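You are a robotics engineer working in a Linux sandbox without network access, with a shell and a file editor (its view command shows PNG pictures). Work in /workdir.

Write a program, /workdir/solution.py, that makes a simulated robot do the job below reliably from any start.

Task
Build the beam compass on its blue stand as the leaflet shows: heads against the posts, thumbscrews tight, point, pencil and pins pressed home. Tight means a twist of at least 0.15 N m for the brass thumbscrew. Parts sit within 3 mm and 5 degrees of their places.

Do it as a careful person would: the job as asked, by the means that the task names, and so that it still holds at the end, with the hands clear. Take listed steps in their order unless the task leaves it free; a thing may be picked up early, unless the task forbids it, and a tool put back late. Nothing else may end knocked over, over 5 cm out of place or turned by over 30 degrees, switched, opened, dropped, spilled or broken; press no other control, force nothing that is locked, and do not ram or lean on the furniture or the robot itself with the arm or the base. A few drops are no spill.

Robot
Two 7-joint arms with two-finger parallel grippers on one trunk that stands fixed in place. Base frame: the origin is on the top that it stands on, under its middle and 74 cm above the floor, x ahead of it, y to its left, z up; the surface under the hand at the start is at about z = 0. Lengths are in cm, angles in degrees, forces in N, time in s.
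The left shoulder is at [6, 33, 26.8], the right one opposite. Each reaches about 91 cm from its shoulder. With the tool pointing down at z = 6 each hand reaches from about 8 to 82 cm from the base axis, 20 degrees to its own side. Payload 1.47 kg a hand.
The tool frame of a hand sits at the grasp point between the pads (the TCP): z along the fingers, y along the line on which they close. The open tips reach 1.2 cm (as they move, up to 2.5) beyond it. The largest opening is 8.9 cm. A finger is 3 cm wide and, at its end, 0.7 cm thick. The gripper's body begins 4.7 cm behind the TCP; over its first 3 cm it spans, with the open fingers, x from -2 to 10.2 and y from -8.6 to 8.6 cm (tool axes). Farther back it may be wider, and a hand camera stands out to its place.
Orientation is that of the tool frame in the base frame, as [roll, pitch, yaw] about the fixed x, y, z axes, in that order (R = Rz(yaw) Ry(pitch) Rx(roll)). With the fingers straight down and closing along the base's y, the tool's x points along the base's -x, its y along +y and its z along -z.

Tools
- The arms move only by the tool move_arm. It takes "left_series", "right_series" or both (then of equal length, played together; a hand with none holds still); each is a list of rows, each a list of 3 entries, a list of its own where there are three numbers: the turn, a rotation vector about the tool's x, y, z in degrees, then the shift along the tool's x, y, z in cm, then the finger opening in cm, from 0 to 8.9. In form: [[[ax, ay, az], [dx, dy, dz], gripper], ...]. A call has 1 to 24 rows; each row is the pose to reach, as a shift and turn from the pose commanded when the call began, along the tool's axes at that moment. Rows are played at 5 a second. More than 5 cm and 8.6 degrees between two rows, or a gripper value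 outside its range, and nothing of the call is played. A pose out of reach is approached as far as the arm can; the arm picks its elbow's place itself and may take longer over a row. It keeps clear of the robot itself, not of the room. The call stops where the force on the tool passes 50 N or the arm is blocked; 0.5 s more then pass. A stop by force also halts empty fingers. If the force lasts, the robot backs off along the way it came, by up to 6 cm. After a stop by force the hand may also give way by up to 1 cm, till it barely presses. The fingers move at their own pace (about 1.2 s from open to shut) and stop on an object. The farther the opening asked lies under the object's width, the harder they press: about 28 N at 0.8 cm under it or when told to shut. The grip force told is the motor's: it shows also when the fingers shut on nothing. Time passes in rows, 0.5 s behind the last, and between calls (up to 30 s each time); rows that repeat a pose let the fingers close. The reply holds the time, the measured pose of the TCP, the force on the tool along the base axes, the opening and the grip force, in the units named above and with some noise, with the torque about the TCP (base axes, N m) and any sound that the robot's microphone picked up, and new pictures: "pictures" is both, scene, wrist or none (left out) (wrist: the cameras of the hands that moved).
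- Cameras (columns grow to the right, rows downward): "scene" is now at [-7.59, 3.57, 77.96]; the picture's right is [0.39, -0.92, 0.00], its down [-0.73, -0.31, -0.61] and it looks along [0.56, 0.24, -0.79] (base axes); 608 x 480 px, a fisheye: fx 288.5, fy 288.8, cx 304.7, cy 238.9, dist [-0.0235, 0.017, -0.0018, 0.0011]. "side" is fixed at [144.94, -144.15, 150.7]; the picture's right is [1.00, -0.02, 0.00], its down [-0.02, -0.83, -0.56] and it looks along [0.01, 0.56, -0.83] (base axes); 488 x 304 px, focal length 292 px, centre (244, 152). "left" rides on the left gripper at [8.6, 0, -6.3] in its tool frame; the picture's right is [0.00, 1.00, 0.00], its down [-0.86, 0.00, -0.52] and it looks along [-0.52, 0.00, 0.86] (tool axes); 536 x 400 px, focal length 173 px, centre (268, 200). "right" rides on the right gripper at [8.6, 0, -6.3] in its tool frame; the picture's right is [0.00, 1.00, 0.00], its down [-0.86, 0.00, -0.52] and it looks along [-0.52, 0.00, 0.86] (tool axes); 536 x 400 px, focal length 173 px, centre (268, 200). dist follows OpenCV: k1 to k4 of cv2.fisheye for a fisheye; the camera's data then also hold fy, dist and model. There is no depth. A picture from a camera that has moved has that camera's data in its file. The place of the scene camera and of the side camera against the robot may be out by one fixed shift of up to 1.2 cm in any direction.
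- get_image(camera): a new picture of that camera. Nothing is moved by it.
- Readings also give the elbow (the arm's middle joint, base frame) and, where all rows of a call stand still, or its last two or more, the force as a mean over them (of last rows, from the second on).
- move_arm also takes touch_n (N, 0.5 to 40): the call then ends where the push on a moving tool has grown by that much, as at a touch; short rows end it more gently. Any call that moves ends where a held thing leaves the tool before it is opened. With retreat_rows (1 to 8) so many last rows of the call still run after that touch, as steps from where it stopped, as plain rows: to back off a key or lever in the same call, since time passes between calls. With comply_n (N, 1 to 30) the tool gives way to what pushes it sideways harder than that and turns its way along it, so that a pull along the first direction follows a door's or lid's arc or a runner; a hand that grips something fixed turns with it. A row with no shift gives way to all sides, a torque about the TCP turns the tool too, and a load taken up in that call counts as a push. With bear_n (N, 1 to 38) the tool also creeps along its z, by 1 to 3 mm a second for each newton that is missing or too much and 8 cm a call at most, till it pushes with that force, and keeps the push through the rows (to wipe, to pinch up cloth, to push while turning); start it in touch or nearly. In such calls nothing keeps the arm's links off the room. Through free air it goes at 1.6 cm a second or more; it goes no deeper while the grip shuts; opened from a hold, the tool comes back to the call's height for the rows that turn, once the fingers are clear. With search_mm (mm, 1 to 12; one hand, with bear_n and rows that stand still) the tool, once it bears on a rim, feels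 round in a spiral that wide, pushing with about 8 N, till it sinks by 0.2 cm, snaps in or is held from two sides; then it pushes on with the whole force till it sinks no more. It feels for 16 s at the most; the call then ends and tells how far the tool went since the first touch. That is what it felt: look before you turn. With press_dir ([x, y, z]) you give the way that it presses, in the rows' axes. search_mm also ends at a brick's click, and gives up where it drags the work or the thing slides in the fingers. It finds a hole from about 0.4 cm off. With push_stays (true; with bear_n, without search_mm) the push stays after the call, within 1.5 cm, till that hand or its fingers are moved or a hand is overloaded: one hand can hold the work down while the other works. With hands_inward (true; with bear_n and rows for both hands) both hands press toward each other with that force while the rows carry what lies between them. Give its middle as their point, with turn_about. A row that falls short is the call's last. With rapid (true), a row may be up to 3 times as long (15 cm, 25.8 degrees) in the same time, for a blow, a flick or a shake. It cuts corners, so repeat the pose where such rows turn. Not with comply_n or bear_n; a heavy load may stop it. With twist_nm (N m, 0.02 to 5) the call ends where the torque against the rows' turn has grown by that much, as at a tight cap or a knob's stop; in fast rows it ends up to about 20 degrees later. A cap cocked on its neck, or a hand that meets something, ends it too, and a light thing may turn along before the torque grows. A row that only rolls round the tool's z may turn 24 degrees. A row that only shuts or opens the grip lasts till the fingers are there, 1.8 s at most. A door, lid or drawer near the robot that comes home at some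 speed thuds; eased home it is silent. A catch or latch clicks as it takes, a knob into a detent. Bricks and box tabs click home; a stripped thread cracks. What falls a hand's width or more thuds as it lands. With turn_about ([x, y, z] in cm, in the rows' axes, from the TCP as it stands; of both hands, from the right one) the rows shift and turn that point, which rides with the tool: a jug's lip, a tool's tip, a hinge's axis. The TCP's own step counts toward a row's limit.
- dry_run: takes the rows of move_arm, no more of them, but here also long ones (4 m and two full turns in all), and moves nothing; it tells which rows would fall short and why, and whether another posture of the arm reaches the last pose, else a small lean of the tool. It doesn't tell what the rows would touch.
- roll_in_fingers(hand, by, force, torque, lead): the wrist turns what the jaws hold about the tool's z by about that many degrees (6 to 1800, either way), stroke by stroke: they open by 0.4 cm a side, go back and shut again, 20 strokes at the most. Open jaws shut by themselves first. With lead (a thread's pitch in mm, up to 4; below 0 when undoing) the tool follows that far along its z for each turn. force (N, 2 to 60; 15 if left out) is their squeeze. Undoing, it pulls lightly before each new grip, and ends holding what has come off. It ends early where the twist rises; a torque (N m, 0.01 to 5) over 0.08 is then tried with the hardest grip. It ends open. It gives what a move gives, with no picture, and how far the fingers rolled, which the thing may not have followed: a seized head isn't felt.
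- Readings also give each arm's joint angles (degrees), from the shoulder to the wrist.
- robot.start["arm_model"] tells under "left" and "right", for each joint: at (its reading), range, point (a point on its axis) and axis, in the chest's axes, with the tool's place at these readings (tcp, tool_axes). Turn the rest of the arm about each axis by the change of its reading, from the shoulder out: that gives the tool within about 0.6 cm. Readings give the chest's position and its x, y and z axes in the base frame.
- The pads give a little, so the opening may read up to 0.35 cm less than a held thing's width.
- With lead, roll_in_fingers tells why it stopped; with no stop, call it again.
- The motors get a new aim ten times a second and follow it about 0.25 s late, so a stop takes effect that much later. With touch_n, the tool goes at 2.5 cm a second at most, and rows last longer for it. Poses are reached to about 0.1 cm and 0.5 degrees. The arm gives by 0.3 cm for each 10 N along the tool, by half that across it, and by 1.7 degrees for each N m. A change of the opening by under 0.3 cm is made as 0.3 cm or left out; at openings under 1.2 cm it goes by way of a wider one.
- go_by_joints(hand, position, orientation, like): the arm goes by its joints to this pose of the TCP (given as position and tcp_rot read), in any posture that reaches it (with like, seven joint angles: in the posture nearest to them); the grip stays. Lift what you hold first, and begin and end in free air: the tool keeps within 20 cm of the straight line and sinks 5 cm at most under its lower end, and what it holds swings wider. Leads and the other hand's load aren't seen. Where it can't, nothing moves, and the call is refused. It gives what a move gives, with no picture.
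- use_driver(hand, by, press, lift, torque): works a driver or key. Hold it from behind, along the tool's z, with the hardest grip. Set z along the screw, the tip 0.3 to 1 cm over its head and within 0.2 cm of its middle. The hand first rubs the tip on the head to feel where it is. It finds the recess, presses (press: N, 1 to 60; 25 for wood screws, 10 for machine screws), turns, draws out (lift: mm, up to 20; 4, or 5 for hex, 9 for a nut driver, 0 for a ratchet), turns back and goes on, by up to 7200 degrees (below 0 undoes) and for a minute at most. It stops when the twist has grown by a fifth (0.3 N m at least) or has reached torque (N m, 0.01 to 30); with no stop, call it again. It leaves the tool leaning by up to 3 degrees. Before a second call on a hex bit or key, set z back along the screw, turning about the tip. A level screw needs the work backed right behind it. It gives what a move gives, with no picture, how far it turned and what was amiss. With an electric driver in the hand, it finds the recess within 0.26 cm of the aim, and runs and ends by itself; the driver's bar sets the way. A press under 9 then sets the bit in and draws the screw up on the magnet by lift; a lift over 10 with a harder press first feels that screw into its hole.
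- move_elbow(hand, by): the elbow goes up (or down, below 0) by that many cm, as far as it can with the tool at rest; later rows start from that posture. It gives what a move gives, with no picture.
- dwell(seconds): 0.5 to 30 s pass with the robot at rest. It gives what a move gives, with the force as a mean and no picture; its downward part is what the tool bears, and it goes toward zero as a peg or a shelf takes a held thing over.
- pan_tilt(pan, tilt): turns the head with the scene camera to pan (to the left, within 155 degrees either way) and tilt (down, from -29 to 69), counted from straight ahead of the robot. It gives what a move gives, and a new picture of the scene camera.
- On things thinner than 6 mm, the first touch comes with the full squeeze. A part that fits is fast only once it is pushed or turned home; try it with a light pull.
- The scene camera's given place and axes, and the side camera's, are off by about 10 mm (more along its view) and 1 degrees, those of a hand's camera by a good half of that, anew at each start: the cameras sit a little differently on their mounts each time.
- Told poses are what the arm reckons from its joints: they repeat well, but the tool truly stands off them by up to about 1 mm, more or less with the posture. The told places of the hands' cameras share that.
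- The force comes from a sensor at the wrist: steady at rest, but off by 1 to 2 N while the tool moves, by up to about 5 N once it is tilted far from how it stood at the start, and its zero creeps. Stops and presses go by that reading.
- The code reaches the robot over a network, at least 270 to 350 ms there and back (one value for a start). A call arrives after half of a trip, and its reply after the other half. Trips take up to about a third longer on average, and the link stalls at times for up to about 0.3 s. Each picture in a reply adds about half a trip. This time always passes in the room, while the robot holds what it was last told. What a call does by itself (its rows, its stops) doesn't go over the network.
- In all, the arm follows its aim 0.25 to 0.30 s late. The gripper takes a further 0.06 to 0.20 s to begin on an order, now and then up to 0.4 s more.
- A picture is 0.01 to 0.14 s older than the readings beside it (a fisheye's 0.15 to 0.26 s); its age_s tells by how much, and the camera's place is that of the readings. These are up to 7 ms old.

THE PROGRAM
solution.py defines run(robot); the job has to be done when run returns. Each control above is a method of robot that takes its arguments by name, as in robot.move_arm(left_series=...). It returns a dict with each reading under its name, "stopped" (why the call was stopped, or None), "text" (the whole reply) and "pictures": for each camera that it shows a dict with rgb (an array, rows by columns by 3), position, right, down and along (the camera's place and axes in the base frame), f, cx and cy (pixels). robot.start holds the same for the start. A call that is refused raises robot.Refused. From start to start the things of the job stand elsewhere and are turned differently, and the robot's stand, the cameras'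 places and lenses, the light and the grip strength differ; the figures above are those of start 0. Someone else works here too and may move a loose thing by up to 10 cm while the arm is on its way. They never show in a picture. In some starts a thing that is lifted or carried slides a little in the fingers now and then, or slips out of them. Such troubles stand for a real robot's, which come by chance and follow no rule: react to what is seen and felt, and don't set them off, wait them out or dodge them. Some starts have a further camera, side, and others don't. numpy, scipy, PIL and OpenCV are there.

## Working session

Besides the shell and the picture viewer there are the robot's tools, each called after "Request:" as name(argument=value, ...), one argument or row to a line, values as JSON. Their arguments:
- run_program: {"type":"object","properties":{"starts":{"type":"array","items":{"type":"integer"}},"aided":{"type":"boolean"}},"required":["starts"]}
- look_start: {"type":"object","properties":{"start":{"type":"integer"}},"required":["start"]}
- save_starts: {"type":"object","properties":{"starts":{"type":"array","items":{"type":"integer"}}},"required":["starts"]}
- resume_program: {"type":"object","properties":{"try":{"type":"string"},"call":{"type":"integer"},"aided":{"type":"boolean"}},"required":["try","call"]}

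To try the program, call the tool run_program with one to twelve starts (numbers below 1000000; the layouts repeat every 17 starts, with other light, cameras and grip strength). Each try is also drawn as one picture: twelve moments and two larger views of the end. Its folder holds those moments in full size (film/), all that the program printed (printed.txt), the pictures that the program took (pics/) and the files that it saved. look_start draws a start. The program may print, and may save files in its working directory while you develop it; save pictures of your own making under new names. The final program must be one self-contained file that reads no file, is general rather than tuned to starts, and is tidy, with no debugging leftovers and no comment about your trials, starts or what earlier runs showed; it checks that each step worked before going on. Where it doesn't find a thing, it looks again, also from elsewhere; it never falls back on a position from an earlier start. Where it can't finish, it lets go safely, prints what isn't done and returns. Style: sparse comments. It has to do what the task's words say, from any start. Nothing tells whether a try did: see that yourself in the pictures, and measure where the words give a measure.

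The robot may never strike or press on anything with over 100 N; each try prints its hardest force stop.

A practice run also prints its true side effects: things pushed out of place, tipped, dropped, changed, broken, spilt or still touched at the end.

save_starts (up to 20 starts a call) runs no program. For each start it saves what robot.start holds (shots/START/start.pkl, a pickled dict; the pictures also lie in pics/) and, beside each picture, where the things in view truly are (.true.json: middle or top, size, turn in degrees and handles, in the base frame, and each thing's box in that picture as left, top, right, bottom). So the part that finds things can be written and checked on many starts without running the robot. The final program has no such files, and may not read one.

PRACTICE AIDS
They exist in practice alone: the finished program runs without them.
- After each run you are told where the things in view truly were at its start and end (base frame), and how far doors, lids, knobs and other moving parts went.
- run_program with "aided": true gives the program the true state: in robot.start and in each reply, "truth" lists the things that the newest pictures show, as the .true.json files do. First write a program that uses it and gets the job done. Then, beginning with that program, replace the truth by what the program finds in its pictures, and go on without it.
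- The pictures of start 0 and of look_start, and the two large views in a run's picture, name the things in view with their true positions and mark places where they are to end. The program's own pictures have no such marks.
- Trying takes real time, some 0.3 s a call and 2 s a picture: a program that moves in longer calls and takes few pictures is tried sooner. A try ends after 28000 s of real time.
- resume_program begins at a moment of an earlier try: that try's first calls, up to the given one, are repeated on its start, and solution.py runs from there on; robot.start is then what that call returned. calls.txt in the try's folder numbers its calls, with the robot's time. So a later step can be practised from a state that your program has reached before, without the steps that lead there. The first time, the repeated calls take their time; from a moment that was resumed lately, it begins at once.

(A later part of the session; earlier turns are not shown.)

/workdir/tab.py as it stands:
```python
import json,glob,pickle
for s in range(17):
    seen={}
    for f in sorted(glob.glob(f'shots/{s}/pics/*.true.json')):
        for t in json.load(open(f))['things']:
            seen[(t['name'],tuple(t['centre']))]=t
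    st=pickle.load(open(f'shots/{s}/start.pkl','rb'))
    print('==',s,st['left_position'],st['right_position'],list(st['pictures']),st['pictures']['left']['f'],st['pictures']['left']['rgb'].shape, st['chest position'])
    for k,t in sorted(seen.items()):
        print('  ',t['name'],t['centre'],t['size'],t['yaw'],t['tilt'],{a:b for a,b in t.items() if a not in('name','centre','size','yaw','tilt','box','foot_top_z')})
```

```bash
cd /workdir; cat dev/lab.py dev/t_loc.py dev/t_fp.py dev/fake.py; cat dev/c1.py 2>/dev/null || cat c1.py
```

```text
import pickle,sys,glob,time,types
for f in sorted(glob.glob('/workdir/src/*.py')): exec(compile(open(f).read(),f,'exec'))
np.set_printoptions(suppress=True, precision=2, linewidth=200)
class FArm:
    def __init__(s,side): s.side=side; s.camera=np.eye(4); s.board=np.array([.15,-.27,5.]); s.sign=1 if side=='left' else -1
def load(run,start=None):
    d=glob.glob(f'/workdir/runs/{run:03d}_'+('*' if start is None else f'start{start}'))[0]; return pickle.load(open(d+'/log.pkl','rb'))
def mkshot(arms,e,screens=()):
    a=arms[e['side']]; a.pose=e['pose']; a.width=e['width']; return Shot(a,e['pic'],screens)
def draw(shot,items,scale=3,crop=None,size=None,gain=1.,text=''):
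    im=(255*(shot.rgb[...,::-1]/255.)**(1/gain)).astype('u1')
    if size:
        c=shot.pixels(place(items[0][1],items[0][0].centre)) if crop is None else np.array(crop); x0=int(np.clip(c[0]-size[0]/2,0,536-size[0])); y0=int(np.clip(c[1]-size[1]/2,0,400-size[1])); im=im[y0:y0+size[1],x0:x0+size[0]]
    else: x0=y0=0
    im=cv2.resize(im,None,fx=scale,fy=scale,interpolation=cv2.INTER_CUBIC)
    for shape,pose in items:
        P,rate,off,clear,ln=shot.edges(shape,pose,1)
        for uv,o,c in zip(shot.pixels(P),off,clear):
            q=((uv-(x0,y0)+.5)*scale-.5).round().astype(int); g=c*np.exp(-.5*(o/.8)**2)
            if 0<=q[0]<im.shape[1] and 0<=q[1]<im.shape[0]: im[q[1]:q[1]+(1 if scale<3 else 2),q[0]:q[0]+(1 if scale<3 else 2)]=(0,255,0) if g>.35 else (0,255,255) if g>.12 else (255,0,255)
    if text: cv2.putText(im,text,(3,14),0,.45,(255,255,255),1)
    return im
def tile(ims,cols,out='/workdir/d/o.png'):
    h=max(i.shape[0] for i in ims); w=max(i.shape[1] for i in ims); rows=(len(ims)+cols-1)//cols
    o=np.zeros((h*rows,w*cols,3),np.uint8)
    for k,i in enumerate(ims): o[k//cols*h:k//cols*h+i.shape[0],k%cols*w:k%cols*w+i.shape[1]]=i
    cv2.imwrite(out,o)
def v6(T):
    w,d=step_to(np.eye(4),T); return np.r_[d,w]
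exec(open('dev/t_dims3.py').read().split('def go')[0])
NAME={'beam':'compass beam',('head','left'):'red sliding head',('head','right'):'dark sliding head',('screw','left'):'brass thumbscrewL',('screw','right'):'brass thumbscrewR',('pin','left'):'black stop pinL',('pin','right'):'black stop pinR',('tip','left'):'blue pencil stub',('tip','right'):'steel centre point'}
for s,(log,T,arms) in D.items():
  w=World(); w.stand=w.board=CAL[s,'left'][1]; w.leaflet=shift(26.8,T['compass leaflet']['centre'][1],.9)@turn(Y*-30)
  for k,p in w.parts.items():
    n=NAME[k]; out=''; sg=1 if p.side=='left' else -1
    for tag in ('survey',n):
        shots=[mkshot(arms,e,w.things()) for e in log if e['side']==p.side and e['tag'].startswith(tag)]; t0=time.time()
        if not shots: continue
        f=w.sightings(p,shots,(lambda q:True) if k=='beam' else lambda q:(q[1]-w.board[1,3])*sg>-3)
        f=[a for i,a in enumerate(f) if all(norm(a[1][:3,3]-b[1][:3,3])>.3 for b in f[:i])]
        out+=' | %.1fs '%(time.time()-t0)+' '.join('%.2f%s'%(v,'*%.2f/%d'%(d,angle(P[:3,2],Z)) if (d:=norm(place(P,p.shape.centre)-T[n]['centre']))<2 else '') for v,P in f[:4])
    print(s,n[:12].ljust(12),out)
exec(open('dev/t_loc.py').read().split('for s,')[0])
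ims=[]
for s,k in ((0,'beam'),(7,'beam'),(3,'beam')):
    log,T,arms=D[s]
    w=World(); w.stand=w.board=CAL[s,'left'][1]; w.leaflet=shift(26.8,T['compass leaflet']['centre'][1],.9)@turn(Y*-30); p=w.parts[k]
    shots=[mkshot(arms,e,w.things()) for e in log if e['side']==p.side and e['tag'].startswith('survey')]
    g=w.guesses(p,shots,(.9,)); P=g[0][0]; Q=p.refine(P,shots,(8,5,3,2)); Q=p.refine(Q,shots); print(v6(P),v6(Q),T['compass beam']['centre'],match(BEAM,Q,shots),w.score(p,Q,shots))
    for A in (P,Q): ims+=[draw(x,[(p.shape,A)],2,size=(230,200)) for x in shots]
tile(ims,4)
class Fake:
    class Refused(Exception): pass
    def __init__(s,n):
        s.start=pickle.load(open(f'shots/{n}/start.pkl','rb')); s.st=dict(s.start); s.t=0
        s.ch={k:Chain(s.start['arm_model'][k],np.array(s.start['chest position'])) for k in ('left','right')}
        s.q={k:np.array(s.start[k+'_joint angles'],float) for k in s.ch}
        s.out()
    def out(s):
        for k in s.ch:
            T=s.ch[k].pose(s.q[k]); s.st.update({k+'_position':T[:3,3].tolist(),k+'_tcp_rot':euler(T),k+'_joint angles':s.q[k].tolist()})
        s.st['stopped']=None; s.st['text']=''; return dict(s.st)
    def move_arm(s,**kw):
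        for k in s.ch:
            if k+'_series' in kw:
                T0=s.ch[k].pose(s.q[k])
                for w,d,g in kw[k+'_series']: s.q[k]=s.ch[k].solve(T0@shift(*d)@turn(w),s.q[k][None],6)[0][0]
                s.st[k+'_width']=g
        return s.out()
    def go_by_joints(s,hand,position,orientation,like):
        print('   jump',hand,s.q[hand].round(),np.round(like)); s.q[hand]=np.array(like); return s.out()
    def get_image(s,camera): return s.out()
def view(point, distance, yaw, tilt=0.):
    return shift(*point) @ down(yaw, tilt) @ shift(-8.6 + .375 * distance, 0, 6.3 - .927 * distance)
def run(robot):
    w,L,R=setup(robot,0,0); I=np.eye(4)
    w.b[1]=block(shift(26.8,-1,.9)@turn(Y*-30),(-.4,-26.5,0),(0,26.5,29.8))
    w.b=w.b[:4]+[block(I,(25,-50,0),(60,50,9))]
    L.park(); R.park()
    T={}
    def shot(a,tag,pose):
        try: a.reach(pose)
        except Trouble as e: print(tag,e); return
        r=snap(robot,a,tag)
        for t in r['truth']: T[t['name']+('' if not ('screw' in t['name'] or 'pin' in t['name']) else 'LR'[t['centre'][1]<0])]=t
    for a in (L,R):
        s=a.sign
        shot(a,'survey0',view((42,20*s,1),33,0,15)); shot(a,'survey1',view((42,32*s,1),30,90*s,15)); a.park()
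    yc=T['compass stand']['centre'][1]; w.b=XWorld(yc,T['compass leaflet']['centre'][1]).b+[block(I,(45,-28,0),(60,28,3.7))]
    for a in (L,R):
        s=a.sign
        for k,(y,d,yaw,tilt) in enumerate(((4,24,0,10),(6,22,90,-5),(3,22,-90,0),(9,20,-120,55),(5,22,-45,-15))):
            shot(a,'cal%d'%k,view((39.5,yc+y*s,3),d,yaw*s,tilt))
        for n,t in list(T.items()):
            c=t['centre']
            if any(x in n for x in ('head','screw','pin','point','pencil')) and (c[1]-yc)*s>0:
                for yaw in (-20,70): shot(a,n,view(c if c[2]<4 else (c[0],c[1],6),16 if c[2]<4 else 17,yaw*s))
        b=T['compass beam']; shot(a,'beam',view(b['centre'],22,0,10))
        a.park()
    LOG.append(T); pickle.dump(LOG,open('log.pkl','wb'))
```

View /workdir/start0/pics/000_scene.png

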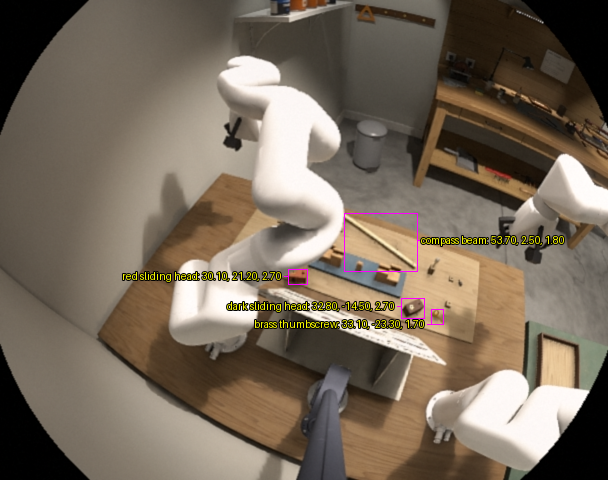

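```bash
cd /workdir; cat dev/t_dims3.py | head -30; cat dev/xworld.py; cat dev/x12.py; cat dev/up.py dev/dump.py; python3 tab.py | head -200
```

```text
exec(open('dev/dims.py').read())
CAL=pickle.load(open('dev/cal29.pkl','rb'))
def data(s):
    log=load(29,s); T=log.pop(); arms={k:FArm(k) for k in ('left','right')}
    for k in arms: arms[k].camera=CAL[s,k][0]
    return log,T,arms
D={s:data(s) for s in (0,7,9,3)}
def go(word,make,dims,L,tilts,doubt,size=64,extra=()):
    G=[]; sh=make(**dims); ims=[]
    for s,(log,T,arms) in D.items():
        for n,t in T.items():
            if word not in n: continue
            es=[e for e in log if e['tag']==n]
            if not es: continue
            es+=[e for e in log if e['side']==es[0]['side'] and e['tag'].startswith(extra)]
            shots=[mkshot(arms,e) for e in es]
            c=[]
            for yaw in range(0,360,30) if t['tilt']>5 else [0]:
                p0=shift(*t['centre'])@turn(Z*yaw)@turn(Y*(t['tilt'] if t['tilt']>5 else 0))@shift(z=-L/2); p=fit(sh,p0,shots,(.5,.5,.1,1,1,20 if t['tilt']>5 else .01)); c.append((match(sh,p,shots)[0],p))
            c.sort(key=lambda c:-c[0]); p=c[0][1]; print(s,n,np.array([x[0] for x in c[:4]]),place(p,(0,0,L/2))-t['centre'])
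            G.append(dict(shots=shots,pose=p,doubt=doubt,cam=False))
    sh=adjust(make,dims,G)
    for g in G[:4]: ims+=[draw(x,[(sh,g['pose'])],4,size=(size,size),gain=1.3) for x in (g['shots'][0],g['shots'][-1])]
    return ims+[ims[0]*0]*(8-len(ims))
ims=go('thumbscrew',lambda z0,r0,z1,r1,z2,r2,z3: Shape([rod('brass',r0,z0,z1),rod('brass',r1,z1,z2),rod('brass',r2,z2,z3)],step=.13),dict(z0=0,r0=.25,z1=2,r1=.4,z2=3,r2=1.2,z3=4.2),4.2,0,(.1,.1,.1,1,1,3))
ims+=go('pin',lambda z0,r0,z1,r1,z2,r2,z3: Shape([rod('black',r0,z0,z1),rod('black',r1,z1,z2),rod('black',r2,z2,z3,r1)],step=.13),dict(z0=0,r0=.25,z1=.8,r1=.6,z2=2,r2=.45,z3=2.2),2.2,0,(.1,.1,.1,1,1,3))
ims+=go('pencil',lambda r0,z1,r1,z2,r2,z3: Shape([rod('pencil',r0,3.4,z1),rod('brass',r1,z1,z2),rod('pencil',r2,z2,z3)],step=.13),dict(r0=.35,z1=5.5,r1=.6,z2=6.6,r2=.55,z3=8),8,0,(.1,.1,.01,1,1,.01),extra=('cal0','black','beam','brass'))
ims+=go('steel',lambda r0,z1,r1,z3: Shape([rod('steel',r0,3.4,z1),rod('steel',r1,z1,z3)],step=.13),dict(r0=.25,z1=6.2,r1=.6,z3=8),8,0,(.1,.1,.01,1,1,.01),extra=('cal0','black','beam','brass'))
tile(ims,8)
import pickle
np.set_printoptions(suppress=True, precision=2, linewidth=200)
class XWorld:
    def __init__(s, yc, yl):
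        s.S = S = shift(39, yc, 0); I = np.eye(4)
        s.b = [block(I,(-50,-99,-9),(99,99,.9)),block(shift(26.8,yl,.9)@turn(Y*-30),(-.4,-22,0),(0,22,29.8)),block(I,(-50,73,0),(99,99,99)),block(I,(-50,-99,0),(-22,99,99)),
               block(S,(-4,-15,0),(5,15,2.1)),block(S,(-1.5,-12.7,0),(4.5,12.7,5.7)),block(S,(-1.5,-9,0),(1.5,9,8.2))]
        for k in (-1,1): s.b += [block(S@shift(9.5,23*k),(-.9,-.9,0),(.9,.9,8.9)), block(S@shift(-.5,31*k),(-.8,-.8,0),(.8,.8,2.7))]
    def blocks(s): return s.b
def truth(r, word, near=None):
    ts=[t for t in r['truth'] if word in t['name']]
    if near is not None: ts.sort(key=lambda t: norm(np.array(t['centre'])-near))
    return ts[0] if ts else None
def show(tag, a):
    r=a.reply; print(tag, 't', r['time'], a.pose[:3,3], np.array(euler(a.pose)), 'F', a.force, 'M', r[a.side+'_moment'], 'w', a.width, r[a.side+'_gripper_force'], (r['stopped'] or '')[:75], *[l[:200] for l in r['text'].split('\n') if not l.startswith(('time','left','right','chest','head','stopped','taken'))])
def setup(robot, yc, yl):
    if 'arm_model' not in robot.start: print('no model in start', list(robot.start))
    w=XWorld(yc,yl); L,R=Arm(robot,'left',w),Arm(robot,'right',w); L.other,R.other=R,L
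    return w,L,R
LOG=[]
def snap(robot, a, tag, words=()):
    r=robot.get_image(camera=a.side); LOG.append(dict(tag=tag,side=a.side,pose=a.pose.copy(),width=a.width,pic=r['pictures'][a.side],truth=r.get('truth')))
    pickle.dump(LOG,open('log.pkl','wb'))
    for t in r.get('truth') or []:
        if any(w in t['name'] for w in words): print('   ',tag,t['name'],t['centre'],t['yaw'],t['tilt'])
    return r
def hold(a,S):
    s=a.sign; at=S@shift(0,6.7*s,8.5+tip(0))@down(90*s)
    a.reach(shift(z=5)@at,at); a.grip(0); a.go(shift(z=.5)@at); a.move(shift(z=-.5)@at,cm=.15,hold=0,touch_n=3); show('holdtouch',a)
    a.bear(14,10,push_stays=True,comply_n=1); show('hold',a)
def run(robot):
    w,L,R=setup(robot,5,-1.1); S=w.S
    w.b=w.b[:7]+[block(S,(-.6,-16.2,6.7),(.6,16.2,8.5)),block(S,(-1.4,9,5.9),(3.9,12,9.5)),block(S,(-1.4,-12,5.9),(3.9,-9,9.5))]
    w.b+=[block(S@shift(0,-10.5),(-1.2,-1.2,9),(1.2,1.2,13.1)), block(S@shift(9.5,-23),(-.9,-.9,0),(.9,.9,4.3)), block(S@shift(9.5,23),(-.9,-.9,0),(.9,.9,8.9)), block(S@shift(-.5,-31),(-.9,-.9,0),(.9,.9,2.7))]
    R.opening=3; L.opening=7.5
    a=R; s=-1
    a.go(shift(z=8)@a.aim)
    at=shift(39,-9.9,10.6+2.5)@down(0)
    a.reach(shift(z=4)@at,at); a.grip(0); snap(robot,a,'over',['pin']); a.settle(shift(z=.3)@at); hold(L,S)
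    a.move(shift(z=-1)@a.aim,cm=.1,hold=0,touch_n=2); show('touch',a)
    for f in (6,12,18,24,30,35,38):
        a.bear(f,12,comply_n=1); show('bear %d'%f,a); print([k for k in a.reply if not k.startswith(('left','right','chest'))]); snap(robot,a,'p',['black stop pin'])
    for k in range(4):
        a.play([shift(z=-.1)@a.aim]*3); show('pin',a)
    a.go(shift(z=4)@a.aim); snap(robot,a,'up',['pin','beam'])
    a.grip(6); a.go(shift(y=-2,z=-1)@a.aim); snap(robot,a,'up',['pin','beam'])
import sys,cv2,numpy as np
# up.py out scale cols file[:x0,y0,x1,y1] ...
out,sc,cols=sys.argv[1],float(sys.argv[2]),int(sys.argv[3])
ims=[]
for a in sys.argv[4:]:
    f,*b=a.split(':'); im=cv2.imread(f)
    if im is None: continue
    if b:
        x0,y0,x1,y1=map(int,b[0].split(',')); im=im[y0:y1,x0:x1]
    ims.append(cv2.resize(im,None,fx=sc,fy=sc,interpolation=cv2.INTER_CUBIC))
h=max(i.shape[0] for i in ims); w=max(i.shape[1] for i in ims)
rows=(len(ims)+cols-1)//cols
o=np.zeros((h*rows,w*cols,3),np.uint8)
for k,i in enumerate(ims): o[k//cols*h:k//cols*h+i.shape[0],k%cols*w:k%cols*w+i.shape[1]]=i
cv2.imwrite(out,o)
import sys,pickle,cv2,os,glob
d=glob.glob(f'runs/{int(sys.argv[1]):03d}_'+(f'start{sys.argv[2]}' if len(sys.argv)>2 else '*'))[0]; log=pickle.load(open(d+'/log.pkl','rb')); os.makedirs('d',exist_ok=True)
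for f in glob.glob('d/*'): os.remove(f)
for i,e in enumerate(log):
    if 'pic' in e: cv2.imwrite(f'd/{i}.png',e['pic']['rgb'][...,::-1]); print(i,e['side'][0],e['tag'],end='; ')
== 0 [49.53, 44.55, 29.17] [43.43, -32.99, 29.28] ['scene', 'right', 'left', 'side'] 173.2 (400, 536, 3) [-0.02, -0.01, 26.8]
   black stop pin [43.8, 33.2, 1.5] [1.2, 1.2, 2.2] 105.0 90 {}
   black stop pin [48.1, -29.3, 1.5] [1.2, 1.2, 2.2] 120.0 90 {}
   blue pencil stub [48.6, 28.0, 4.9] [1.2, 1.2, 8.0] 90.0 1 {}
   brass thumbscrew [33.1, -23.3, 1.7] [2.4, 2.4, 4.2] -160.0 74 {}
   brass thumbscrew [38.5, 36.0, 3.0] [2.4, 2.4, 4.2] 90.0 0 {}
   compass beam [53.7, 2.5, 1.8] [32.4, 1.2, 1.8] 69.0 0 {}
   dark sliding head [32.8, -14.5, 2.7] [3.0, 5.3, 3.6] 43.0 0 {}
   red sliding head [30.1, 21.2, 2.7] [3.0, 5.3, 3.6] 16.0 0 {}
   steel centre point [48.5, -17.9, 4.9] [1.2, 1.2, 8.0] 90.0 1 {}
== 1 [39.28, 36.18, 29.67] [43.37, -33.03, 29.61] ['scene', 'right', 'left', 'side'] 173.2 (400, 536, 3) [0.0, 0.02, 26.8]
   black stop pin [44.2, 43.7, 1.5] [1.2, 1.2, 2.2] -150.0 90 {}
   black stop pin [45.6, -23.3, 1.5] [1.2, 1.2, 2.2] -165.0 90 {}
   blue pencil stub [48.6, 28.0, 4.9] [1.2, 1.2, 8.0] 90.0 1 {}
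   brass thumbscrew [37.1, -31.1, 1.7] [2.4, 2.4, 4.2] 146.0 74 {}
   brass thumbscrew [37.8, 44.0, 1.7] [2.4, 2.4, 4.2] 168.0 74 {}
   compass beam [51.8, 9.2, 1.8] [32.4, 1.2, 1.8] -91.0 0 {}
   compass board [44.5, 5.0, 2.2] [84.0, 32.0, 4.3] 90.0 0 {}
   compass stand [39.5, 5.0, 4.6] [30.0, 9.0, 7.3] 90.0 0 {}
   dark sliding head [34.0, -15.3, 2.7] [3.0, 5.3, 3.6] -121.0 0 {}
   red sliding head [37.1, 28.4, 2.7] [3.0, 5.3, 3.6] 96.0 0 {}
   steel centre point [48.5, -17.9, 4.9] [1.2, 1.2, 8.0] 90.0 1 {}
== 2 [44.55, 48.68, 30.44] [39.04, 2.75, 36.72] ['scene', 'right', 'left', 'side'] 173.2 (400, 536, 3) [0.01, 0.0, 26.82]
   black stop pin [41.4, -32.3, 1.5] [1.2, 1.2, 2.2] -144.0 90 {}
   black stop pin [47.6, 42.3, 1.5] [1.2, 1.2, 2.2] -176.0 90 {}
   blue pencil stub [48.6, 28.0, 4.9] [1.2, 1.2, 8.0] 90.0 1 {}
   brass thumbscrew [33.7, -33.5, 1.7] [2.4, 2.4, 4.2] 166.0 74 {}
   brass thumbscrew [37.3, 41.5, 1.7] [2.4, 2.4, 4.2] 75.0 74 {}
   compass beam [54.0, 5.0, 2.7] [32.4, 1.2, 1.8] 90.0 0 {}
   compass board [44.5, 5.0, 2.2] [84.0, 32.0, 4.3] 90.0 0 {}
   compass leaflet [17.0, -1.1, 13.3] [42.0, 19.3, 26.5] 91.0 0 {}
   compass stand [39.5, 5.0, 4.6] [30.0, 9.0, 7.3] 90.0 0 {}
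   dark sliding head [31.6, -18.9, 2.7] [3.0, 5.3, 3.6] 110.0 0 {}
   red sliding head [31.0, 30.6, 2.7] [3.0, 5.3, 3.6] 92.0 0 {}
   steel centre point [48.5, -18.0, 4.9] [1.2, 1.2, 8.0] 90.0 1 {}
== 3 [38.02, 26.32, 28.71] [50.32, -9.68, 26.1] ['scene', 'right', 'left', 'side'] 173.2 (400, 536, 3) [-0.0, -0.01, 26.79]
   black stop pin [42.6, -37.2, 1.5] [1.2, 1.2, 2.2] 170.0 90 {}
   black stop pin [48.5, 34.7, 1.5] [1.2, 1.2, 2.2] 127.0 90 {}
   blue pencil stub [48.6, 23.0, 4.9] [1.2, 1.2, 8.0] 90.0 1 {}
   brass thumbscrew [37.4, -37.7, 1.7] [2.4, 2.4, 4.2] -13.0 74 {}
   brass thumbscrew [37.8, 35.2, 1.7] [2.4, 2.4, 4.2] 116.0 74 {}
   compass beam [52.3, 2.1, 2.4] [32.4, 1.2, 1.8] -105.0 2 {}
   compass board [44.5, 0.0, 2.2] [84.0, 32.0, 4.3] 90.0 0 {}
   compass leaflet [16.4, -1.1, 13.3] [42.0, 19.3, 26.5] 91.0 0 {}
   compass stand [39.5, 0.0, 4.6] [30.0, 9.0, 7.3] 90.0 0 {}
   dark sliding head [33.3, -29.4, 2.7] [3.0, 5.3, 3.6] -159.0 0 {}
   red sliding head [31.1, 26.9, 2.7] [3.0, 5.3, 3.6] -14.0 0 {}
   steel centre point [48.5, -23.0, 4.9] [1.2, 1.2, 8.0] 90.0 1 {}
== 4 [39.89, 31.74, 26.92] [45.99, -5.16, 26.37] ['scene', 'right', 'left', 'side'] 173.2 (400, 536, 3) [-0.01, 0.01, 26.8]
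   black stop pin [44.4, 42.6, 1.5] [1.2, 1.2, 2.2] -120.0 90 {}
   black stop pin [44.8, -34.5, 1.5] [1.2, 1.2, 2.2] -98.0 90 {}
   blue pencil stub [48.6, 28.0, 4.9] [1.2, 1.2, 8.0] 90.0 1 {}
   brass thumbscrew [35.4, -30.5, 1.7] [2.4, 2.4, 4.2] -57.0 74 {}
   brass thumbscrew [36.0, 37.3, 1.7] [2.4, 2.4, 4.2] -164.0 74 {}
   compass beam [51.9, 0.2, 2.3] [32.4, 1.2, 1.8] 82.0 2 {}
   compass board [44.5, 5.0, 2.2] [84.0, 32.0, 4.3] 90.0 0 {}
   compass leaflet [16.6, 0.3, 13.3] [42.0, 19.3, 26.5] 90.0 0 {}
   compass stand [39.5, 5.0, 4.6] [30.0, 9.0, 7.3] 90.0 0 {}
   dark sliding head [39.4, -16.2, 2.7] [3.0, 5.3, 3.6] -160.0 0 {}
   red sliding head [32.4, 28.2, 2.7] [3.0, 5.3, 3.6] -159.0 0 {}
   steel centre point [48.5, -18.0, 4.9] [1.2, 1.2, 8.0] 90.0 1 {}
== 5 [39.43, 30.07, 33.09] [46.24, 0.31, 36.18] ['scene', 'right', 'left', 'side'] 173.2 (400, 536, 3) [-0.0, 0.02, 26.81]
   black stop pin [42.9, -27.1, 1.5] [1.2, 1.2, 2.2] 123.0 90 {}
   black stop pin [44.9, 39.9, 1.5] [1.2, 1.2, 2.2] -111.0 90 {}
   blue pencil stub [48.6, 28.0, 4.9] [1.2, 1.2, 8.0] 90.0 1 {}
   brass thumbscrew [37.9, -22.7, 1.7] [2.4, 2.4, 4.2] -36.0 74 {}
   brass thumbscrew [38.5, 36.0, 3.0] [2.4, 2.4, 4.2] 90.0 0 {}
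   compass beam [54.0, 5.0, 2.7] [32.4, 1.2, 1.8] 90.0 0 {}
   compass board [44.5, 5.0, 2.2] [84.0, 32.0, 4.3] 90.0 0 {}
   compass leaflet [16.7, 0.4, 13.3] [42.0, 19.3, 26.5] 89.0 0 {}
   compass stand [39.5, 5.0, 4.6] [30.0, 9.0, 7.3] 90.0 0 {}
   dark sliding head [32.1, -17.0, 2.7] [3.0, 5.3, 3.6] 9.0 0 {}
   red sliding head [36.1, 25.8, 2.7] [3.0, 5.3, 3.6] 19.0 0 {}
   steel centre point [48.5, -18.0, 4.9] [1.2, 1.2, 8.0] 90.0 1 {}
== 6 [34.43, 30.92, 36.8] [66.52, -33.02, 21.61] ['scene', 'right', 'left', 'side'] 173.2 (400, 536, 3) [0.0, 0.02, 26.79]
   black stop pin [47.4, 37.5, 1.5] [1.2, 1.2, 2.2] 129.0 90 {}
   blue pencil stub [48.6, 23.0, 4.9] [1.2, 1.2, 8.0] 90.0 1 {}
   brass thumbscrew [37.4, 37.4, 1.7] [2.4, 2.4, 4.2] 175.0 74 {}
   brass thumbscrew [37.8, -33.1, 1.7] [2.4, 2.4, 4.2] 176.0 74 {}
   compass beam [54.2, -2.0, 2.7] [32.4, 1.2, 1.8] -82.0 0 {}
   compass board [44.5, 0.0, 2.2] [84.0, 32.0, 4.3] 90.0 0 {}
   compass leaflet [16.5, 2.8, 13.3] [42.0, 19.3, 26.5] 91.0 0 {}
   dark sliding head [33.8, -24.9, 2.7] [3.0, 5.3, 3.6] -59.0 0 {}
   red sliding head [39.5, 20.3, 2.7] [3.0, 5.3, 3.6] -163.0 0 {}
   steel centre point [48.5, -22.9, 4.9] [1.2, 1.2, 8.0] 90.0 1 {}
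== 7 [39.0, 24.83, 34.2] [38.09, -9.06, 28.65] ['scene', 'right', 'left', 'side'] 173.2 (400, 536, 3) [-0.02, -0.01, 26.79]
   black stop pin [41.8, -29.2, 1.5] [1.2, 1.2, 2.2] 123.0 90 {}
   black stop pin [47.2, 29.7, 1.5] [1.2, 1.2, 2.2] -94.0 90 {}
   blue pencil stub [48.6, 23.0, 4.9] [1.2, 1.2, 8.0] 90.0 1 {}
   brass thumbscrew [37.2, 28.5, 1.7] [2.4, 2.4, 4.2] 130.0 74 {}
   brass thumbscrew [39.3, -38.0, 1.7] [2.4, 2.4, 4.2] -145.0 74 {}
   compass beam [51.7, 0.4, 2.4] [32.4, 1.2, 1.8] 69.0 2 {}
   compass board [44.5, 0.0, 2.2] [84.0, 32.0, 4.3] 90.0 0 {}
   compass leaflet [16.2, 1.0, 13.3] [42.0, 19.3, 26.5] 88.0 0 {}
   compass stand [39.5, 0.0, 4.6] [30.0, 9.0, 7.3] 90.0 0 {}
   dark sliding head [28.7, -25.3, 2.7] [3.0, 5.3, 3.6] 112.0 0 {}
   red sliding head [37.5, 20.1, 2.7] [3.0, 5.3, 3.6] -81.0 0 {}
   steel centre point [48.5, -23.0, 4.9] [1.2, 1.2, 8.0] 90.0 1 {}
== 8 [35.6, 29.58, 33.58] [45.95, -5.71, 34.81] ['scene', 'right', 'left', 'side'] 173.2 (400, 536, 3) [-0.01, -0.0, 26.79]
   black stop pin [43.2, -39.4, 1.5] [1.2, 1.2, 2.2] -96.0 90 {}
   black stop pin [46.3, 38.3, 1.5] [1.2, 1.2, 2.2] 132.0 90 {}
   blue pencil stub [48.6, 23.0, 4.9] [1.2, 1.2, 8.0] 90.0 1 {}
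   brass thumbscrew [40.0, 39.5, 1.7] [2.4, 2.4, 4.2] -140.0 74 {}
   brass thumbscrew [41.2, -32.1, 1.7] [2.4, 2.4, 4.2] 18.0 74 {}
   compass beam [54.0, 0.0, 2.7] [32.4, 1.2, 1.8] 90.0 0 {}
   compass board [44.5, 0.0, 2.2] [84.0, 32.0, 4.3] 90.0 0 {}
   compass leaflet [16.1, -2.3, 13.3] [42.0, 19.3, 26.5] 91.0 0 {}
   compass stand [39.5, 0.0, 4.6] [30.0, 9.0, 7.3] 90.0 0 {}
   dark sliding head [33.0, -25.2, 2.7] [3.0, 5.3, 3.6] -93.0 0 {}
   red sliding head [38.0, 22.1, 2.7] [3.0, 5.3, 3.6] -148.0 0 {}
   steel centre point [48.5, -23.0, 4.9] [1.2, 1.2, 8.0] 90.0 1 {}
== 9 [48.63, 34.34, 26.28] [43.37, -33.01, 26.29] ['scene', 'right', 'left', 'side'] 173.2 (400, 536, 3) [-0.01, -0.01, 26.8]
   black stop pin [47.1, -34.2, 1.5] [1.2, 1.2, 2.2] -103.0 90 {}
   black stop pin [47.4, 39.8, 1.5] [1.2, 1.2, 2.2] 111.0 90 {}
   blue pencil stub [48.6, 28.0, 4.9] [1.2, 1.2, 8.0] 90.0 1 {}
   brass thumbscrew [38.4, -30.2, 1.7] [2.4, 2.4, 4.2] -3.0 74 {}
   brass thumbscrew [44.9, 35.0, 1.7] [2.4, 2.4, 4.2] 60.0 74 {}
   compass beam [53.4, 1.4, 2.5] [32.4, 1.2, 1.8] 101.0 2 {}
   compass board [44.5, 5.0, 2.2] [84.0, 32.0, 4.3] 90.0 0 {}
   compass stand [39.5, 5.0, 4.6] [30.0, 9.0, 7.3] 90.0 0 {}
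   dark sliding head [40.1, -20.0, 2.7] [3.0, 5.3, 3.6] -66.0 0 {}
   red sliding head [45.0, 24.5, 2.7] [3.0, 5.3, 3.6] 180.0 0 {}
   steel centre point [48.5, -17.9, 4.9] [1.2, 1.2, 8.0] 90.0 1 {}
== 10 [34.49, 34.86, 34.94] [66.54, -32.98, 21.54] ['scene', 'right', 'left', 'side'] 173.2 (400, 536, 3) [0.0, 0.0, 26.79]
   black stop pin [47.7, 40.7, 1.5] [1.2, 1.2, 2.2] 165.0 90 {}
   blue pencil stub [48.6, 28.0, 4.9] [1.2, 1.2, 8.0] 90.0 1 {}
   brass thumbscrew [34.7, -35.2, 1.7] [2.4, 2.4, 4.2] -126.0 74 {}
   brass thumbscrew [44.5, 45.9, 1.7] [2.4, 2.4, 4.2] 136.0 74 {}
   compass beam [54.0, 5.0, 2.7] [32.4, 1.2, 1.8] 90.0 0 {}
   compass leaflet [16.8, 2.8, 13.3] [42.0, 19.3, 26.5] 91.0 0 {}
   compass stand [39.5, 5.0, 4.6] [30.0, 9.0, 7.3] 90.0 0 {}
   dark sliding head [37.8, -18.7, 2.7] [3.0, 5.3, 3.6] -174.0 0 {}
   red sliding head [38.5, 26.7, 2.7] [3.0, 5.3, 3.6] 58.0 0 {}
   steel centre point [48.5, -17.9, 4.9] [1.2, 1.2, 8.0] 90.0 1 {}
== 11 [43.62, 30.84, 28.94] [44.55, -12.56, 28.58] ['scene', 'right', 'left', 'side'] 173.2 (400, 536, 3) [0.01, 0.0, 26.8]
   black stop pin [45.2, 29.1, 1.5] [1.2, 1.2, 2.2] -139.0 90 {}
   black stop pin [46.6, -41.5, 1.5] [1.2, 1.2, 2.2] 176.0 90 {}
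   blue pencil stub [48.6, 18.0, 4.9] [1.2, 1.2, 8.0] 90.0 1 {}
   brass thumbscrew [35.8, -32.7, 1.7] [2.4, 2.4, 4.2] 146.0 74 {}
   brass thumbscrew [42.5, 37.0, 1.3] [2.4, 2.4, 4.2] 81.0 58 {}
   compass beam [54.0, -5.0, 2.7] [32.4, 1.2, 1.8] 90.0 0 {}
   compass board [44.5, -5.0, 2.2] [84.0, 32.0, 4.3] 90.0 0 {}
   compass leaflet [16.5, -5.3, 13.3] [42.0, 19.3, 26.5] 92.0 0 {}
   compass stand [39.5, -5.0, 4.6] [30.0, 9.0, 7.3] 90.0 0 {}
   dark sliding head [31.6, -27.5, 2.7] [3.0, 5.3, 3.6] -79.0 0 {}
   red sliding head [43.6, 19.3, 2.7] [3.0, 5.3, 3.6] 24.0 0 {}
   steel centre point [48.5, -28.0, 4.9] [1.2, 1.2, 8.0] 90.0 1 {}
== 12 [38.35, 25.93, 34.62] [37.9, -9.86, 30.28] ['scene', 'right', 'left', 'side'] 173.2 (400, 536, 3) [0.0, 0.02, 26.8]
   black stop pin [44.3, -45.7, 1.5] [1.2, 1.2, 2.2] 141.0 90 {}
   black stop pin [44.3, 29.6, 1.5] [1.2, 1.2, 2.2] 124.0 90 {}
   blue pencil stub [48.6, 18.0, 4.9] [1.2, 1.2, 8.0] 90.0 1 {}
   brass thumbscrew [39.9, 33.0, 1.7] [2.4, 2.4, 4.2] 51.0 74 {}
   brass thumbscrew [40.6, -44.4, 1.7] [2.4, 2.4, 4.2] -67.0 74 {}
   compass beam [51.1, -9.5, 2.3] [32.4, 1.2, 1.8] -102.0 2 {}
   compass board [44.5, -5.0, 2.2] [84.0, 32.0, 4.3] 90.0 0 {}
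   compass leaflet [16.2, 2.0, 13.3] [42.0, 19.3, 26.5] 88.0 0 {}
   compass stand [39.5, -5.0, 4.6] [30.0, 9.0, 7.3] 90.0 0 {}
   dark sliding head [41.5, -25.6, 2.7] [3.0, 5.3, 3.6] -72.0 0 {}
   red sliding head [31.2, 18.5, 2.7] [3.0, 5.3, 3.6] 179.0 0 {}
   steel centre point [48.5, -28.0, 4.9] [1.2, 1.2, 8.0] 90.0 1 {}
== 13 [41.93, 19.54, 29.05] [43.26, -16.54, 28.62] ['scene', 'right', 'left', 'side'] 173.2 (400, 536, 3) [-0.01, 0.01, 26.81]
   black stop pin [42.2, -36.5, 1.5] [1.2, 1.2, 2.2] 105.0 90 {}
   black stop pin [45.9, 28.4, 1.5] [1.2, 1.2, 2.2] -140.0 90 {}
   blue pencil stub [48.6, 18.0, 4.9] [1.2, 1.2, 8.0] 90.0 1 {}
   brass thumbscrew [33.5, -45.5, 1.7] [2.4, 2.4, 4.2] -99.0 74 {}
   brass thumbscrew [41.7, 25.9, 1.7] [2.4, 2.4, 4.2] 61.0 74 {}
   compass beam [53.4, -8.3, 2.4] [32.4, 1.2, 1.8] -81.0 2 {}
   compass board [44.5, -5.0, 2.2] [84.0, 32.0, 4.3] 90.0 0 {}
   compass leaflet [17.1, -2.9, 13.3] [42.0, 19.3, 26.5] 89.0 0 {}
   compass stand [39.5, -5.0, 4.6] [30.0, 9.0, 7.3] 90.0 0 {}
   dark sliding head [33.8, -29.7, 2.7] [3.0, 5.3, 3.6] 3.0 0 {}
   red sliding head [37.6, 16.6, 2.7] [3.0, 5.3, 3.6] -125.0 0 {}
   steel centre point [48.5, -28.0, 4.9] [1.2, 1.2, 8.0] 90.0 1 {}
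== 14 [39.85, 35.46, 30.25] [43.34, -32.98, 30.24] ['scene', 'right', 'left', 'side'] 173.2 (400, 536, 3) [-0.0, 0.01, 26.81]
   black stop pin [42.5, -30.1, 1.5] [1.2, 1.2, 2.2] 95.0 90 {}
   black stop pin [46.8, 38.1, 1.5] [1.2, 1.2, 2.2] 89.0 90 {}
   blue pencil stub [48.6, 28.0, 4.9] [1.2, 1.2, 8.0] 90.0 1 {}
   brass thumbscrew [38.4, -22.3, 1.7] [2.4, 2.4, 4.2] 42.0 74 {}
   brass thumbscrew [39.8, 38.1, 1.7] [2.4, 2.4, 4.2] 5.0 74 {}
   compass beam [55.5, 6.4, 1.8] [32.4, 1.2, 1.8] 69.0 0 {}
   compass board [44.5, 5.0, 2.2] [84.0, 32.0, 4.3] 90.0 0 {}
   compass stand [39.5, 5.0, 4.6] [30.0, 9.0, 7.3] 90.0 0 {}
   dark sliding head [30.9, -15.1, 2.7] [3.0, 5.3, 3.6] 23.0 0 {}
   red sliding head [29.5, 32.0, 2.7] [3.0, 5.3, 3.6] -133.0 0 {}
   steel centre point [48.5, -17.9, 4.9] [1.2, 1.2, 8.0] 90.0 1 {}
== 15 [33.57, 31.88, 36.22] [66.54, -33.02, 21.66] ['scene', 'right', 'left', 'side'] 173.2 (400, 536, 3) [-0.0, -0.0, 26.81]
   black stop pin [45.0, -31.1, 1.5] [1.2, 1.2, 2.2] 150.0 90 {}
   black stop pin [45.3, 38.4, 1.5] [1.2, 1.2, 2.2] -129.0 90 {}
   blue pencil stub [48.6, 28.0, 4.9] [1.2, 1.2, 8.0] 90.0 1 {}
   brass thumbscrew [37.5, -31.1, 1.7] [2.4, 2.4, 4.2] -118.0 74 {}
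   brass thumbscrew [39.1, 40.7, 1.7] [2.4, 2.4, 4.2] 132.0 74 {}
   compass beam [54.1, 9.2, 2.7] [32.4, 1.2, 1.8] 91.0 0 {}
   compass leaflet [16.7, 3.3, 13.3] [42.0, 19.3, 26.5] 92.0 0 {}
   compass stand [39.5, 5.0, 4.6] [30.0, 9.0, 7.3] 90.0 0 {}
   dark sliding head [42.3, -17.4, 2.7] [3.0, 5.3, 3.6] -27.0 0 {}
   red sliding head [36.3, 29.8, 2.7] [3.0, 5.3, 3.6] -68.0 0 {}
   steel centre point [48.5, -17.9, 4.9] [1.2, 1.2, 8.0] 90.0 1 {}
== 16 [38.92, 25.06, 31.57] [37.85, -10.02, 33.9] ['scene', 'right', 'left', 'side'] 173.2 (400, 536, 3) [0.0, -0.01, 26.81]
   black stop pin [43.8, 28.5, 1.5] [1.2, 1.2, 2.2] -159.0 90 {}
   black stop pin [47.0, -41.2, 1.5] [1.2, 1.2, 2.2] 136.0 90 {}
```

```bash
cd /workdir; for f in x5 x6 x7 x11; do echo "#### $f"; cat dev/$f.py; done; ls runs; ls runs/004*/ runs/004*/pics | head -60; ls v d2 d3 d4 | head -60
```

```text
#### x5
def hold(a,S):
    s=a.sign; at=S@shift(0,6.7*s,8.5+tip(0))@down(90*s)
    a.reach(shift(z=5)@at,at); a.grip(0); a.go(shift(z=.5)@at); a.move(shift(z=-.5)@at,cm=.15,hold=0,touch_n=3); show('holdtouch',a)
    a.bear(14,10,push_stays=True,comply_n=1); show('hold',a)
def run(robot):
    w,L,R=setup(robot,5,-1.1); S=w.S
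    L.park(); R.park()
    g=shift(54,5,1.8+.3+2.53)@down(90); put=S@shift(0,0,6.7+.3+2.53)@down(90)
    R.reach(shift(z=10)@g, g, shift(z=10)@g, shift(z=5)@put, put); R.grip(4)
    R.settle(g); R.grip(0); R.go(shift(z=10)@g); R.settle(shift(z=2.2)@put)
    R.move(shift(z=-.6)@put,cm=.15,hold=0,touch_n=6,comply_n=1.5); show('touch',R); R.bear(6,10,comply_n=1); show('bear',R)
    R.grip(4); R.go(shift(z=6)@put); snap(robot,R,'putup',['beam','stand'])
    for a,c,az in ((R,(31.6,-18.9),20),(L,(31.0,30.6),2)):
        s=a.sign; word='dark' if s<0 else 'red'
        G=shift(0,.4*s,1.2+1.5)@down(-90*s)
        end=S@shift(1.25,10.5*s,5.9); start=shift(0,8.2*s,0)@end
        for k in range(3):
            H=shift(*c,.9)@turn(Z*az)
            a.reach(shift(z=10)@H@G,H@G); a.grip(7.5); a.go(shift(z=5)@H@G); robot.dwell(seconds=1)
            t=truth(snap(robot,a,'near',['head']),word)
            if norm(np.array(t['centre'][:2])-c)<.3: break
            c,az=t['centre'][:2],t['yaw']-90; a.go(shift(z=10)@H@G)
        a.settle(H@G); a.grip(0); show('grip',a); a.go(shift(z=10)@H@G); snap(robot,a,'lifthead')
        a.reach(shift(z=6)@start@G,start@G,end@G); a.settle(start@G); show('start',a); t=truth(snap(robot,a,'start',['head','beam']),word)
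        if t['tilt']>1 or abs(t['centre'][2]-7.7)>.15: print('slid'); return
        hold(a.other,S)
        for k in range(1,18):
            st=a.move(shift(0,-s*.5*k,0)@start@G,cm=.25,hold=2,touch_n=12); show('slide',a)
            if st: break
        snap(robot,a,'slid',['head','beam','stand'])
        a.grip(7.5); a.go(shift(z=8)@a.pose); snap(robot,a,'headup',['head','beam'])
        a.other.go(shift(z=8)@a.other.pose); a.park(); a.other.park()
    snap(robot,R,'done',['head','beam','stand'])
#### x6
def lying(c, az, tilt, half):
    return shift(*c)@turn(Z*az)@turn(Y*-tilt)@shift(z=-half)
def run(robot):
    w,L,R=setup(robot,5,-1.1); S=w.S
    w.b+=[block(S,(-.6,-16.2,6.7),(.6,16.2,8.5)),block(S,(-1.4,9,5.9),(3.9,12,9.5)),block(S,(-1.4,-12,5.9),(3.9,-9,9.5))]
    R.opening=7.5; L.opening=7.5
    for a,c,az in ((R,(33.7,-33.5,1.7),123.5),):
        s=a.sign
        P=lying(c,az,74,2.1); knob=place(P,(0,0,3.6)); print('knob',knob,P[:3,3])
        g=shift(knob[0],knob[1],1.15+2.54)@down(az+180); G=inverse(P)@g
        a.reach(shift(z=10)@g,g); a.grip(4); a.go(shift(z=3.5)@g); snap(robot,a,'near',['screw']); a.settle(g); snap(robot,a,'around'); a.grip(0); show('grip',a)
        a.go(shift(z=14)@g); snap(robot,a,'lifted',['screw'])
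        B=S@shift(0,10.5*s,9.5)
        for yaw in range(0,360,20):
            put=B@turn(Z*yaw)@G; print(yaw, round(azimuth(put[:3,2])), round(a.effort(shift(z=6)@put,put,put@shift(z=-5))))
        put=B@turn(Z*(-120*s+180))@G
        a.reach(shift(z=6)@put,put,put@shift(z=-5)); a.settle(shift(z=1)@put); snap(robot,a,'above',['screw','head'])
        a.settle(shift(z=.2)@put); show('over',a); snap(robot,a,'over',['screw'])
        for k in range(1,14):
            st=a.move(shift(z=.2-.1*k)@put,cm=.1,hold=2,touch_n=5); show('in',a)
            if st: break
        snap(robot,a,'in',['screw','head'])
        a.grip(4); snap(robot,a,'let',['screw']); a.go(a.aim@shift(z=-5)); snap(robot,a,'back',['screw'])
#### x7
def run(robot):
    w,L,R=setup(robot,5,-1.1); S=w.S
    w.b+=[block(S,(-.6,-16.2,6.7),(.6,16.2,8.5)),block(S,(-1.4,9,5.9),(3.9,12,9.5)),block(S,(-1.4,-12,5.9),(3.9,-9,9.5))]
    w.b+=[block(S@shift(0,-10.5),(-1.2,-1.2,9),(1.2,1.2,13.1))]
    R.opening=4; L.opening=7.5
    a=R; s=-1
    g=S@shift(0,10.5*s,11.9-.3+2.54)@down(0)
    a.reach(shift(z=6)@g,g,g@turn(Z*90),g@turn(Z*-90)); snap(robot,a,'above',['screw']); a.settle(g); show('at',a); snap(robot,a,'around')
    for k in range(4):
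        a.read(robot.roll_in_fingers(hand=a.side,by=720,force=15,torque=.2,lead=.8)); show('roll',a); print(a.reply['text']); print({k:v for k,v in a.reply.items() if k not in('text','truth','pictures') and not k.startswith(('left','right','chest'))})
        snap(robot,a,'rolled',['screw','stand','dark'])
#### x11
def lying(c, az, tilt, half):
    return shift(*c)@turn(Z*az)@turn(Y*-tilt)@shift(z=-half)
def run(robot):
    w,L,R=setup(robot,5,-1.1); S=w.S
    w.b=w.b[:7]+[block(S,(-.6,-16.2,6.7),(.6,16.2,8.5)),block(S,(-1.4,9,5.9),(3.9,12,9.5)),block(S,(-1.4,-12,5.9),(3.9,-9,9.5))]
    w.b+=[block(S@shift(0,-10.5),(-1.2,-1.2,9),(1.2,1.2,13.1)), block(S@shift(9.5,-23),(-.9,-.9,0),(.9,.9,4.3)), block(S@shift(9.5,23),(-.9,-.9,0),(.9,.9,8.9)), block(S@shift(-.5,-31),(-.9,-.9,0),(.9,.9,2.7))]
    R.opening=3.5; L.opening=7.5
    a=R; s=-1
    a.go(shift(z=8)@a.aim)
    G=shift(.4,0,8-1.5+2.54)@down(0)
    P=shift(48.55,-17.95,.9); g=P@G
    put=S@shift(2.8,10.55*s,9.5)@G
    a.reach(shift(z=5)@g,g,shift(z=10)@g,shift(z=1)@put,shift(z=-6)@put); a.settle(g); a.grip(0)
    a.go(shift(z=9.6)@g)
    a.settle(shift(z=.5)@put); snap(robot,a,'above',['point','dark'])
    p=shift(z=-5.8)@put; a.move(p,cm=.5,touch_n=6); show('in',a)
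    for f in (3,6,10,14,19):
        a.move(shift(z=-.6)@p,cm=.1,hold=0,touch_n=1); a.bear(f,8,comply_n=1); show('bear %d'%f,a)
        a.move(shift(z=.1)@p,cm=.1,hold=3); show(' pull',a); snap(robot,a,'b',['point','dark'])
    a.move(shift(z=-.6)@p,cm=.1,hold=0,touch_n=2)
    a.grip(2.4); a.go(shift(z=8)@a.aim); snap(robot,a,'up',['point','dark','stand'])
    P=lying((41.35,-32.3,1.5),125,90,1.1)
    c=place(P,(0,0,2.35)); g=shift(c[0],c[1],1.02+2.54)@down(125+180); G=inverse(P)@g
    a.reach(shift(z=10)@g,g); a.grip(3); a.go(shift(z=3)@g); snap(robot,a,'near',['pin']); a.settle(g); snap(robot,a,'around'); a.grip(0); show('grip',a); snap(robot,a,'held',['pin'])
    a.go(shift(z=10)@g); snap(robot,a,'lifted',['pin'])
    B=shift(*truth(a.reply,'beam')['centre'][:2] if 0 else (39,5),0)@shift(0,14.85*s,8.5)
    for yaw in range(0,360,15):
        put=B@turn(Z*yaw)@G; print(yaw, round(azimuth(put[:3,2])), round(a.effort(shift(z=6)@put,put,put@shift(z=-5))))
    put=B@turn(Z*(-90*s+180))@G
    a.reach(shift(z=6)@put,put,put@shift(z=-5)); a.settle(shift(z=1)@put); snap(robot,a,'above',['pin','beam'])
    a.settle(shift(z=.2)@put); show('over',a); snap(robot,a,'over',['pin'])
    for k in range(1,12):
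        st=a.move(shift(z=.2-.1*k)@put,cm=.1,hold=2,touch_n=3); show('in',a)
        if st or a.force[2]>3.5: break
    snap(robot,a,'in',['pin','beam'])
    a.grip(3); snap(robot,a,'let',['pin']); a.go(a.aim@shift(z=-4)); snap(robot,a,'back',['pin'])
002_start1
003_start2
004_start2
005_start2
006_start2
007_start2
008_start2
009_start2
010_start2
011_start2
012_start2
013_start2
014_start2
015_start2
016_start2
017_start19
018_start19
019_start19
020_start19
021_start19
022_start19
023_start19
024_start19
025_start19
026_start19
027_start19
028_start19
029_start0
029_start11
029_start12
029_start3
029_start7
029_start9
runs/004_start2/:
calls.txt
film
film.png
log.pkl
pics
printed.txt
solution.py

runs/004_start2/pics:
000_left.json
000_left.png
000_right.json
000_right.png
000_scene.json
000_scene.png
000_side.json
000_side.png
003_right.json
003_right.png
005_right.json
005_right.png
006_right.json
006_right.png
008_right.json
008_right.png
009_right.json
009_right.png
011_right.json
011_right.png
012_right.json
012_right.png
014_right.json
014_right.png
015_right.json
015_right.png
017_right.json
017_right.png
018_right.json
018_right.png
020_right.json
020_right.png
021_right.json
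021_right.png
023_right.json
023_right.png
024_right.json
024_right.png
025_right.json
025_right.png
027_right.json
027_right.png
028_right.json
028_right.png
029_right.json
029_right.png
031_right.json
031_right.png
033_right.json
033_right.png
d2:
0.png
1.png
10.png
11.png
12.png
13.png
14.png
15.png
16.png
17.png
18.png
19.png
2.png
20.png
21.png
22.png
23.png
24.png
25.png
26.png
27.png
28.png
29.png
3.png
30.png
31.png
32.png
33.png
34.png
35.png
36.png
37.png
38.png
39.png
4.png
40.png
41.png
42.png
43.png
44.png
45.png
46.png
47.png
48.png
49.png
5.png
50.png
51.png
52.png
53.png
54.png
55.png
56.png
57.png
58.png
59.png
6.png
60.png
61.png
```

```bash
cd /workdir; python3 dev/dump.py 4; echo; python3 dev/up.py d/o.png 0.6 5 $(ls d/[0-9]*.png | sort -V)
```

```text
ls: cannot access 'd/[0-9]*.png': No such file or directory
Traceback (most recent call last):
  File "/workdir/dev/up.py", line 11, in <module>
    h=max(i.shape[0] for i in ims); w=max(i.shape[1] for i in ims)
ValueError: max() iterable argument is empty
```

View /workdir/d/o.png

```text
The path /workdir/d/o.png does not exist. Please provide a valid path.
```

```bash
cd /workdir; python3 - <<'E'
import cv2,glob,numpy as np
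fs=sorted(glob.glob('runs/004_start2/pics/*_right.png'))
ims=[]
for f in fs:
    im=cv2.resize(cv2.imread(f),None,fx=.55,fy=.55); cv2.putText(im,f[-13:-10],(3,14),0,.5,(0,255,0),1); ims.append(im)
h,w=ims[0].shape[:2]; cols=5; rows=(len(ims)+cols-1)//cols
o=np.zeros((h*rows,w*cols,3),np.uint8)
for k,i in enumerate(ims): o[k//cols*h:k//cols*h+h,k%cols*w:k%cols*w+w]=i
cv2.imwrite('d/o.png',o)
E
```

```text
(no output)
```

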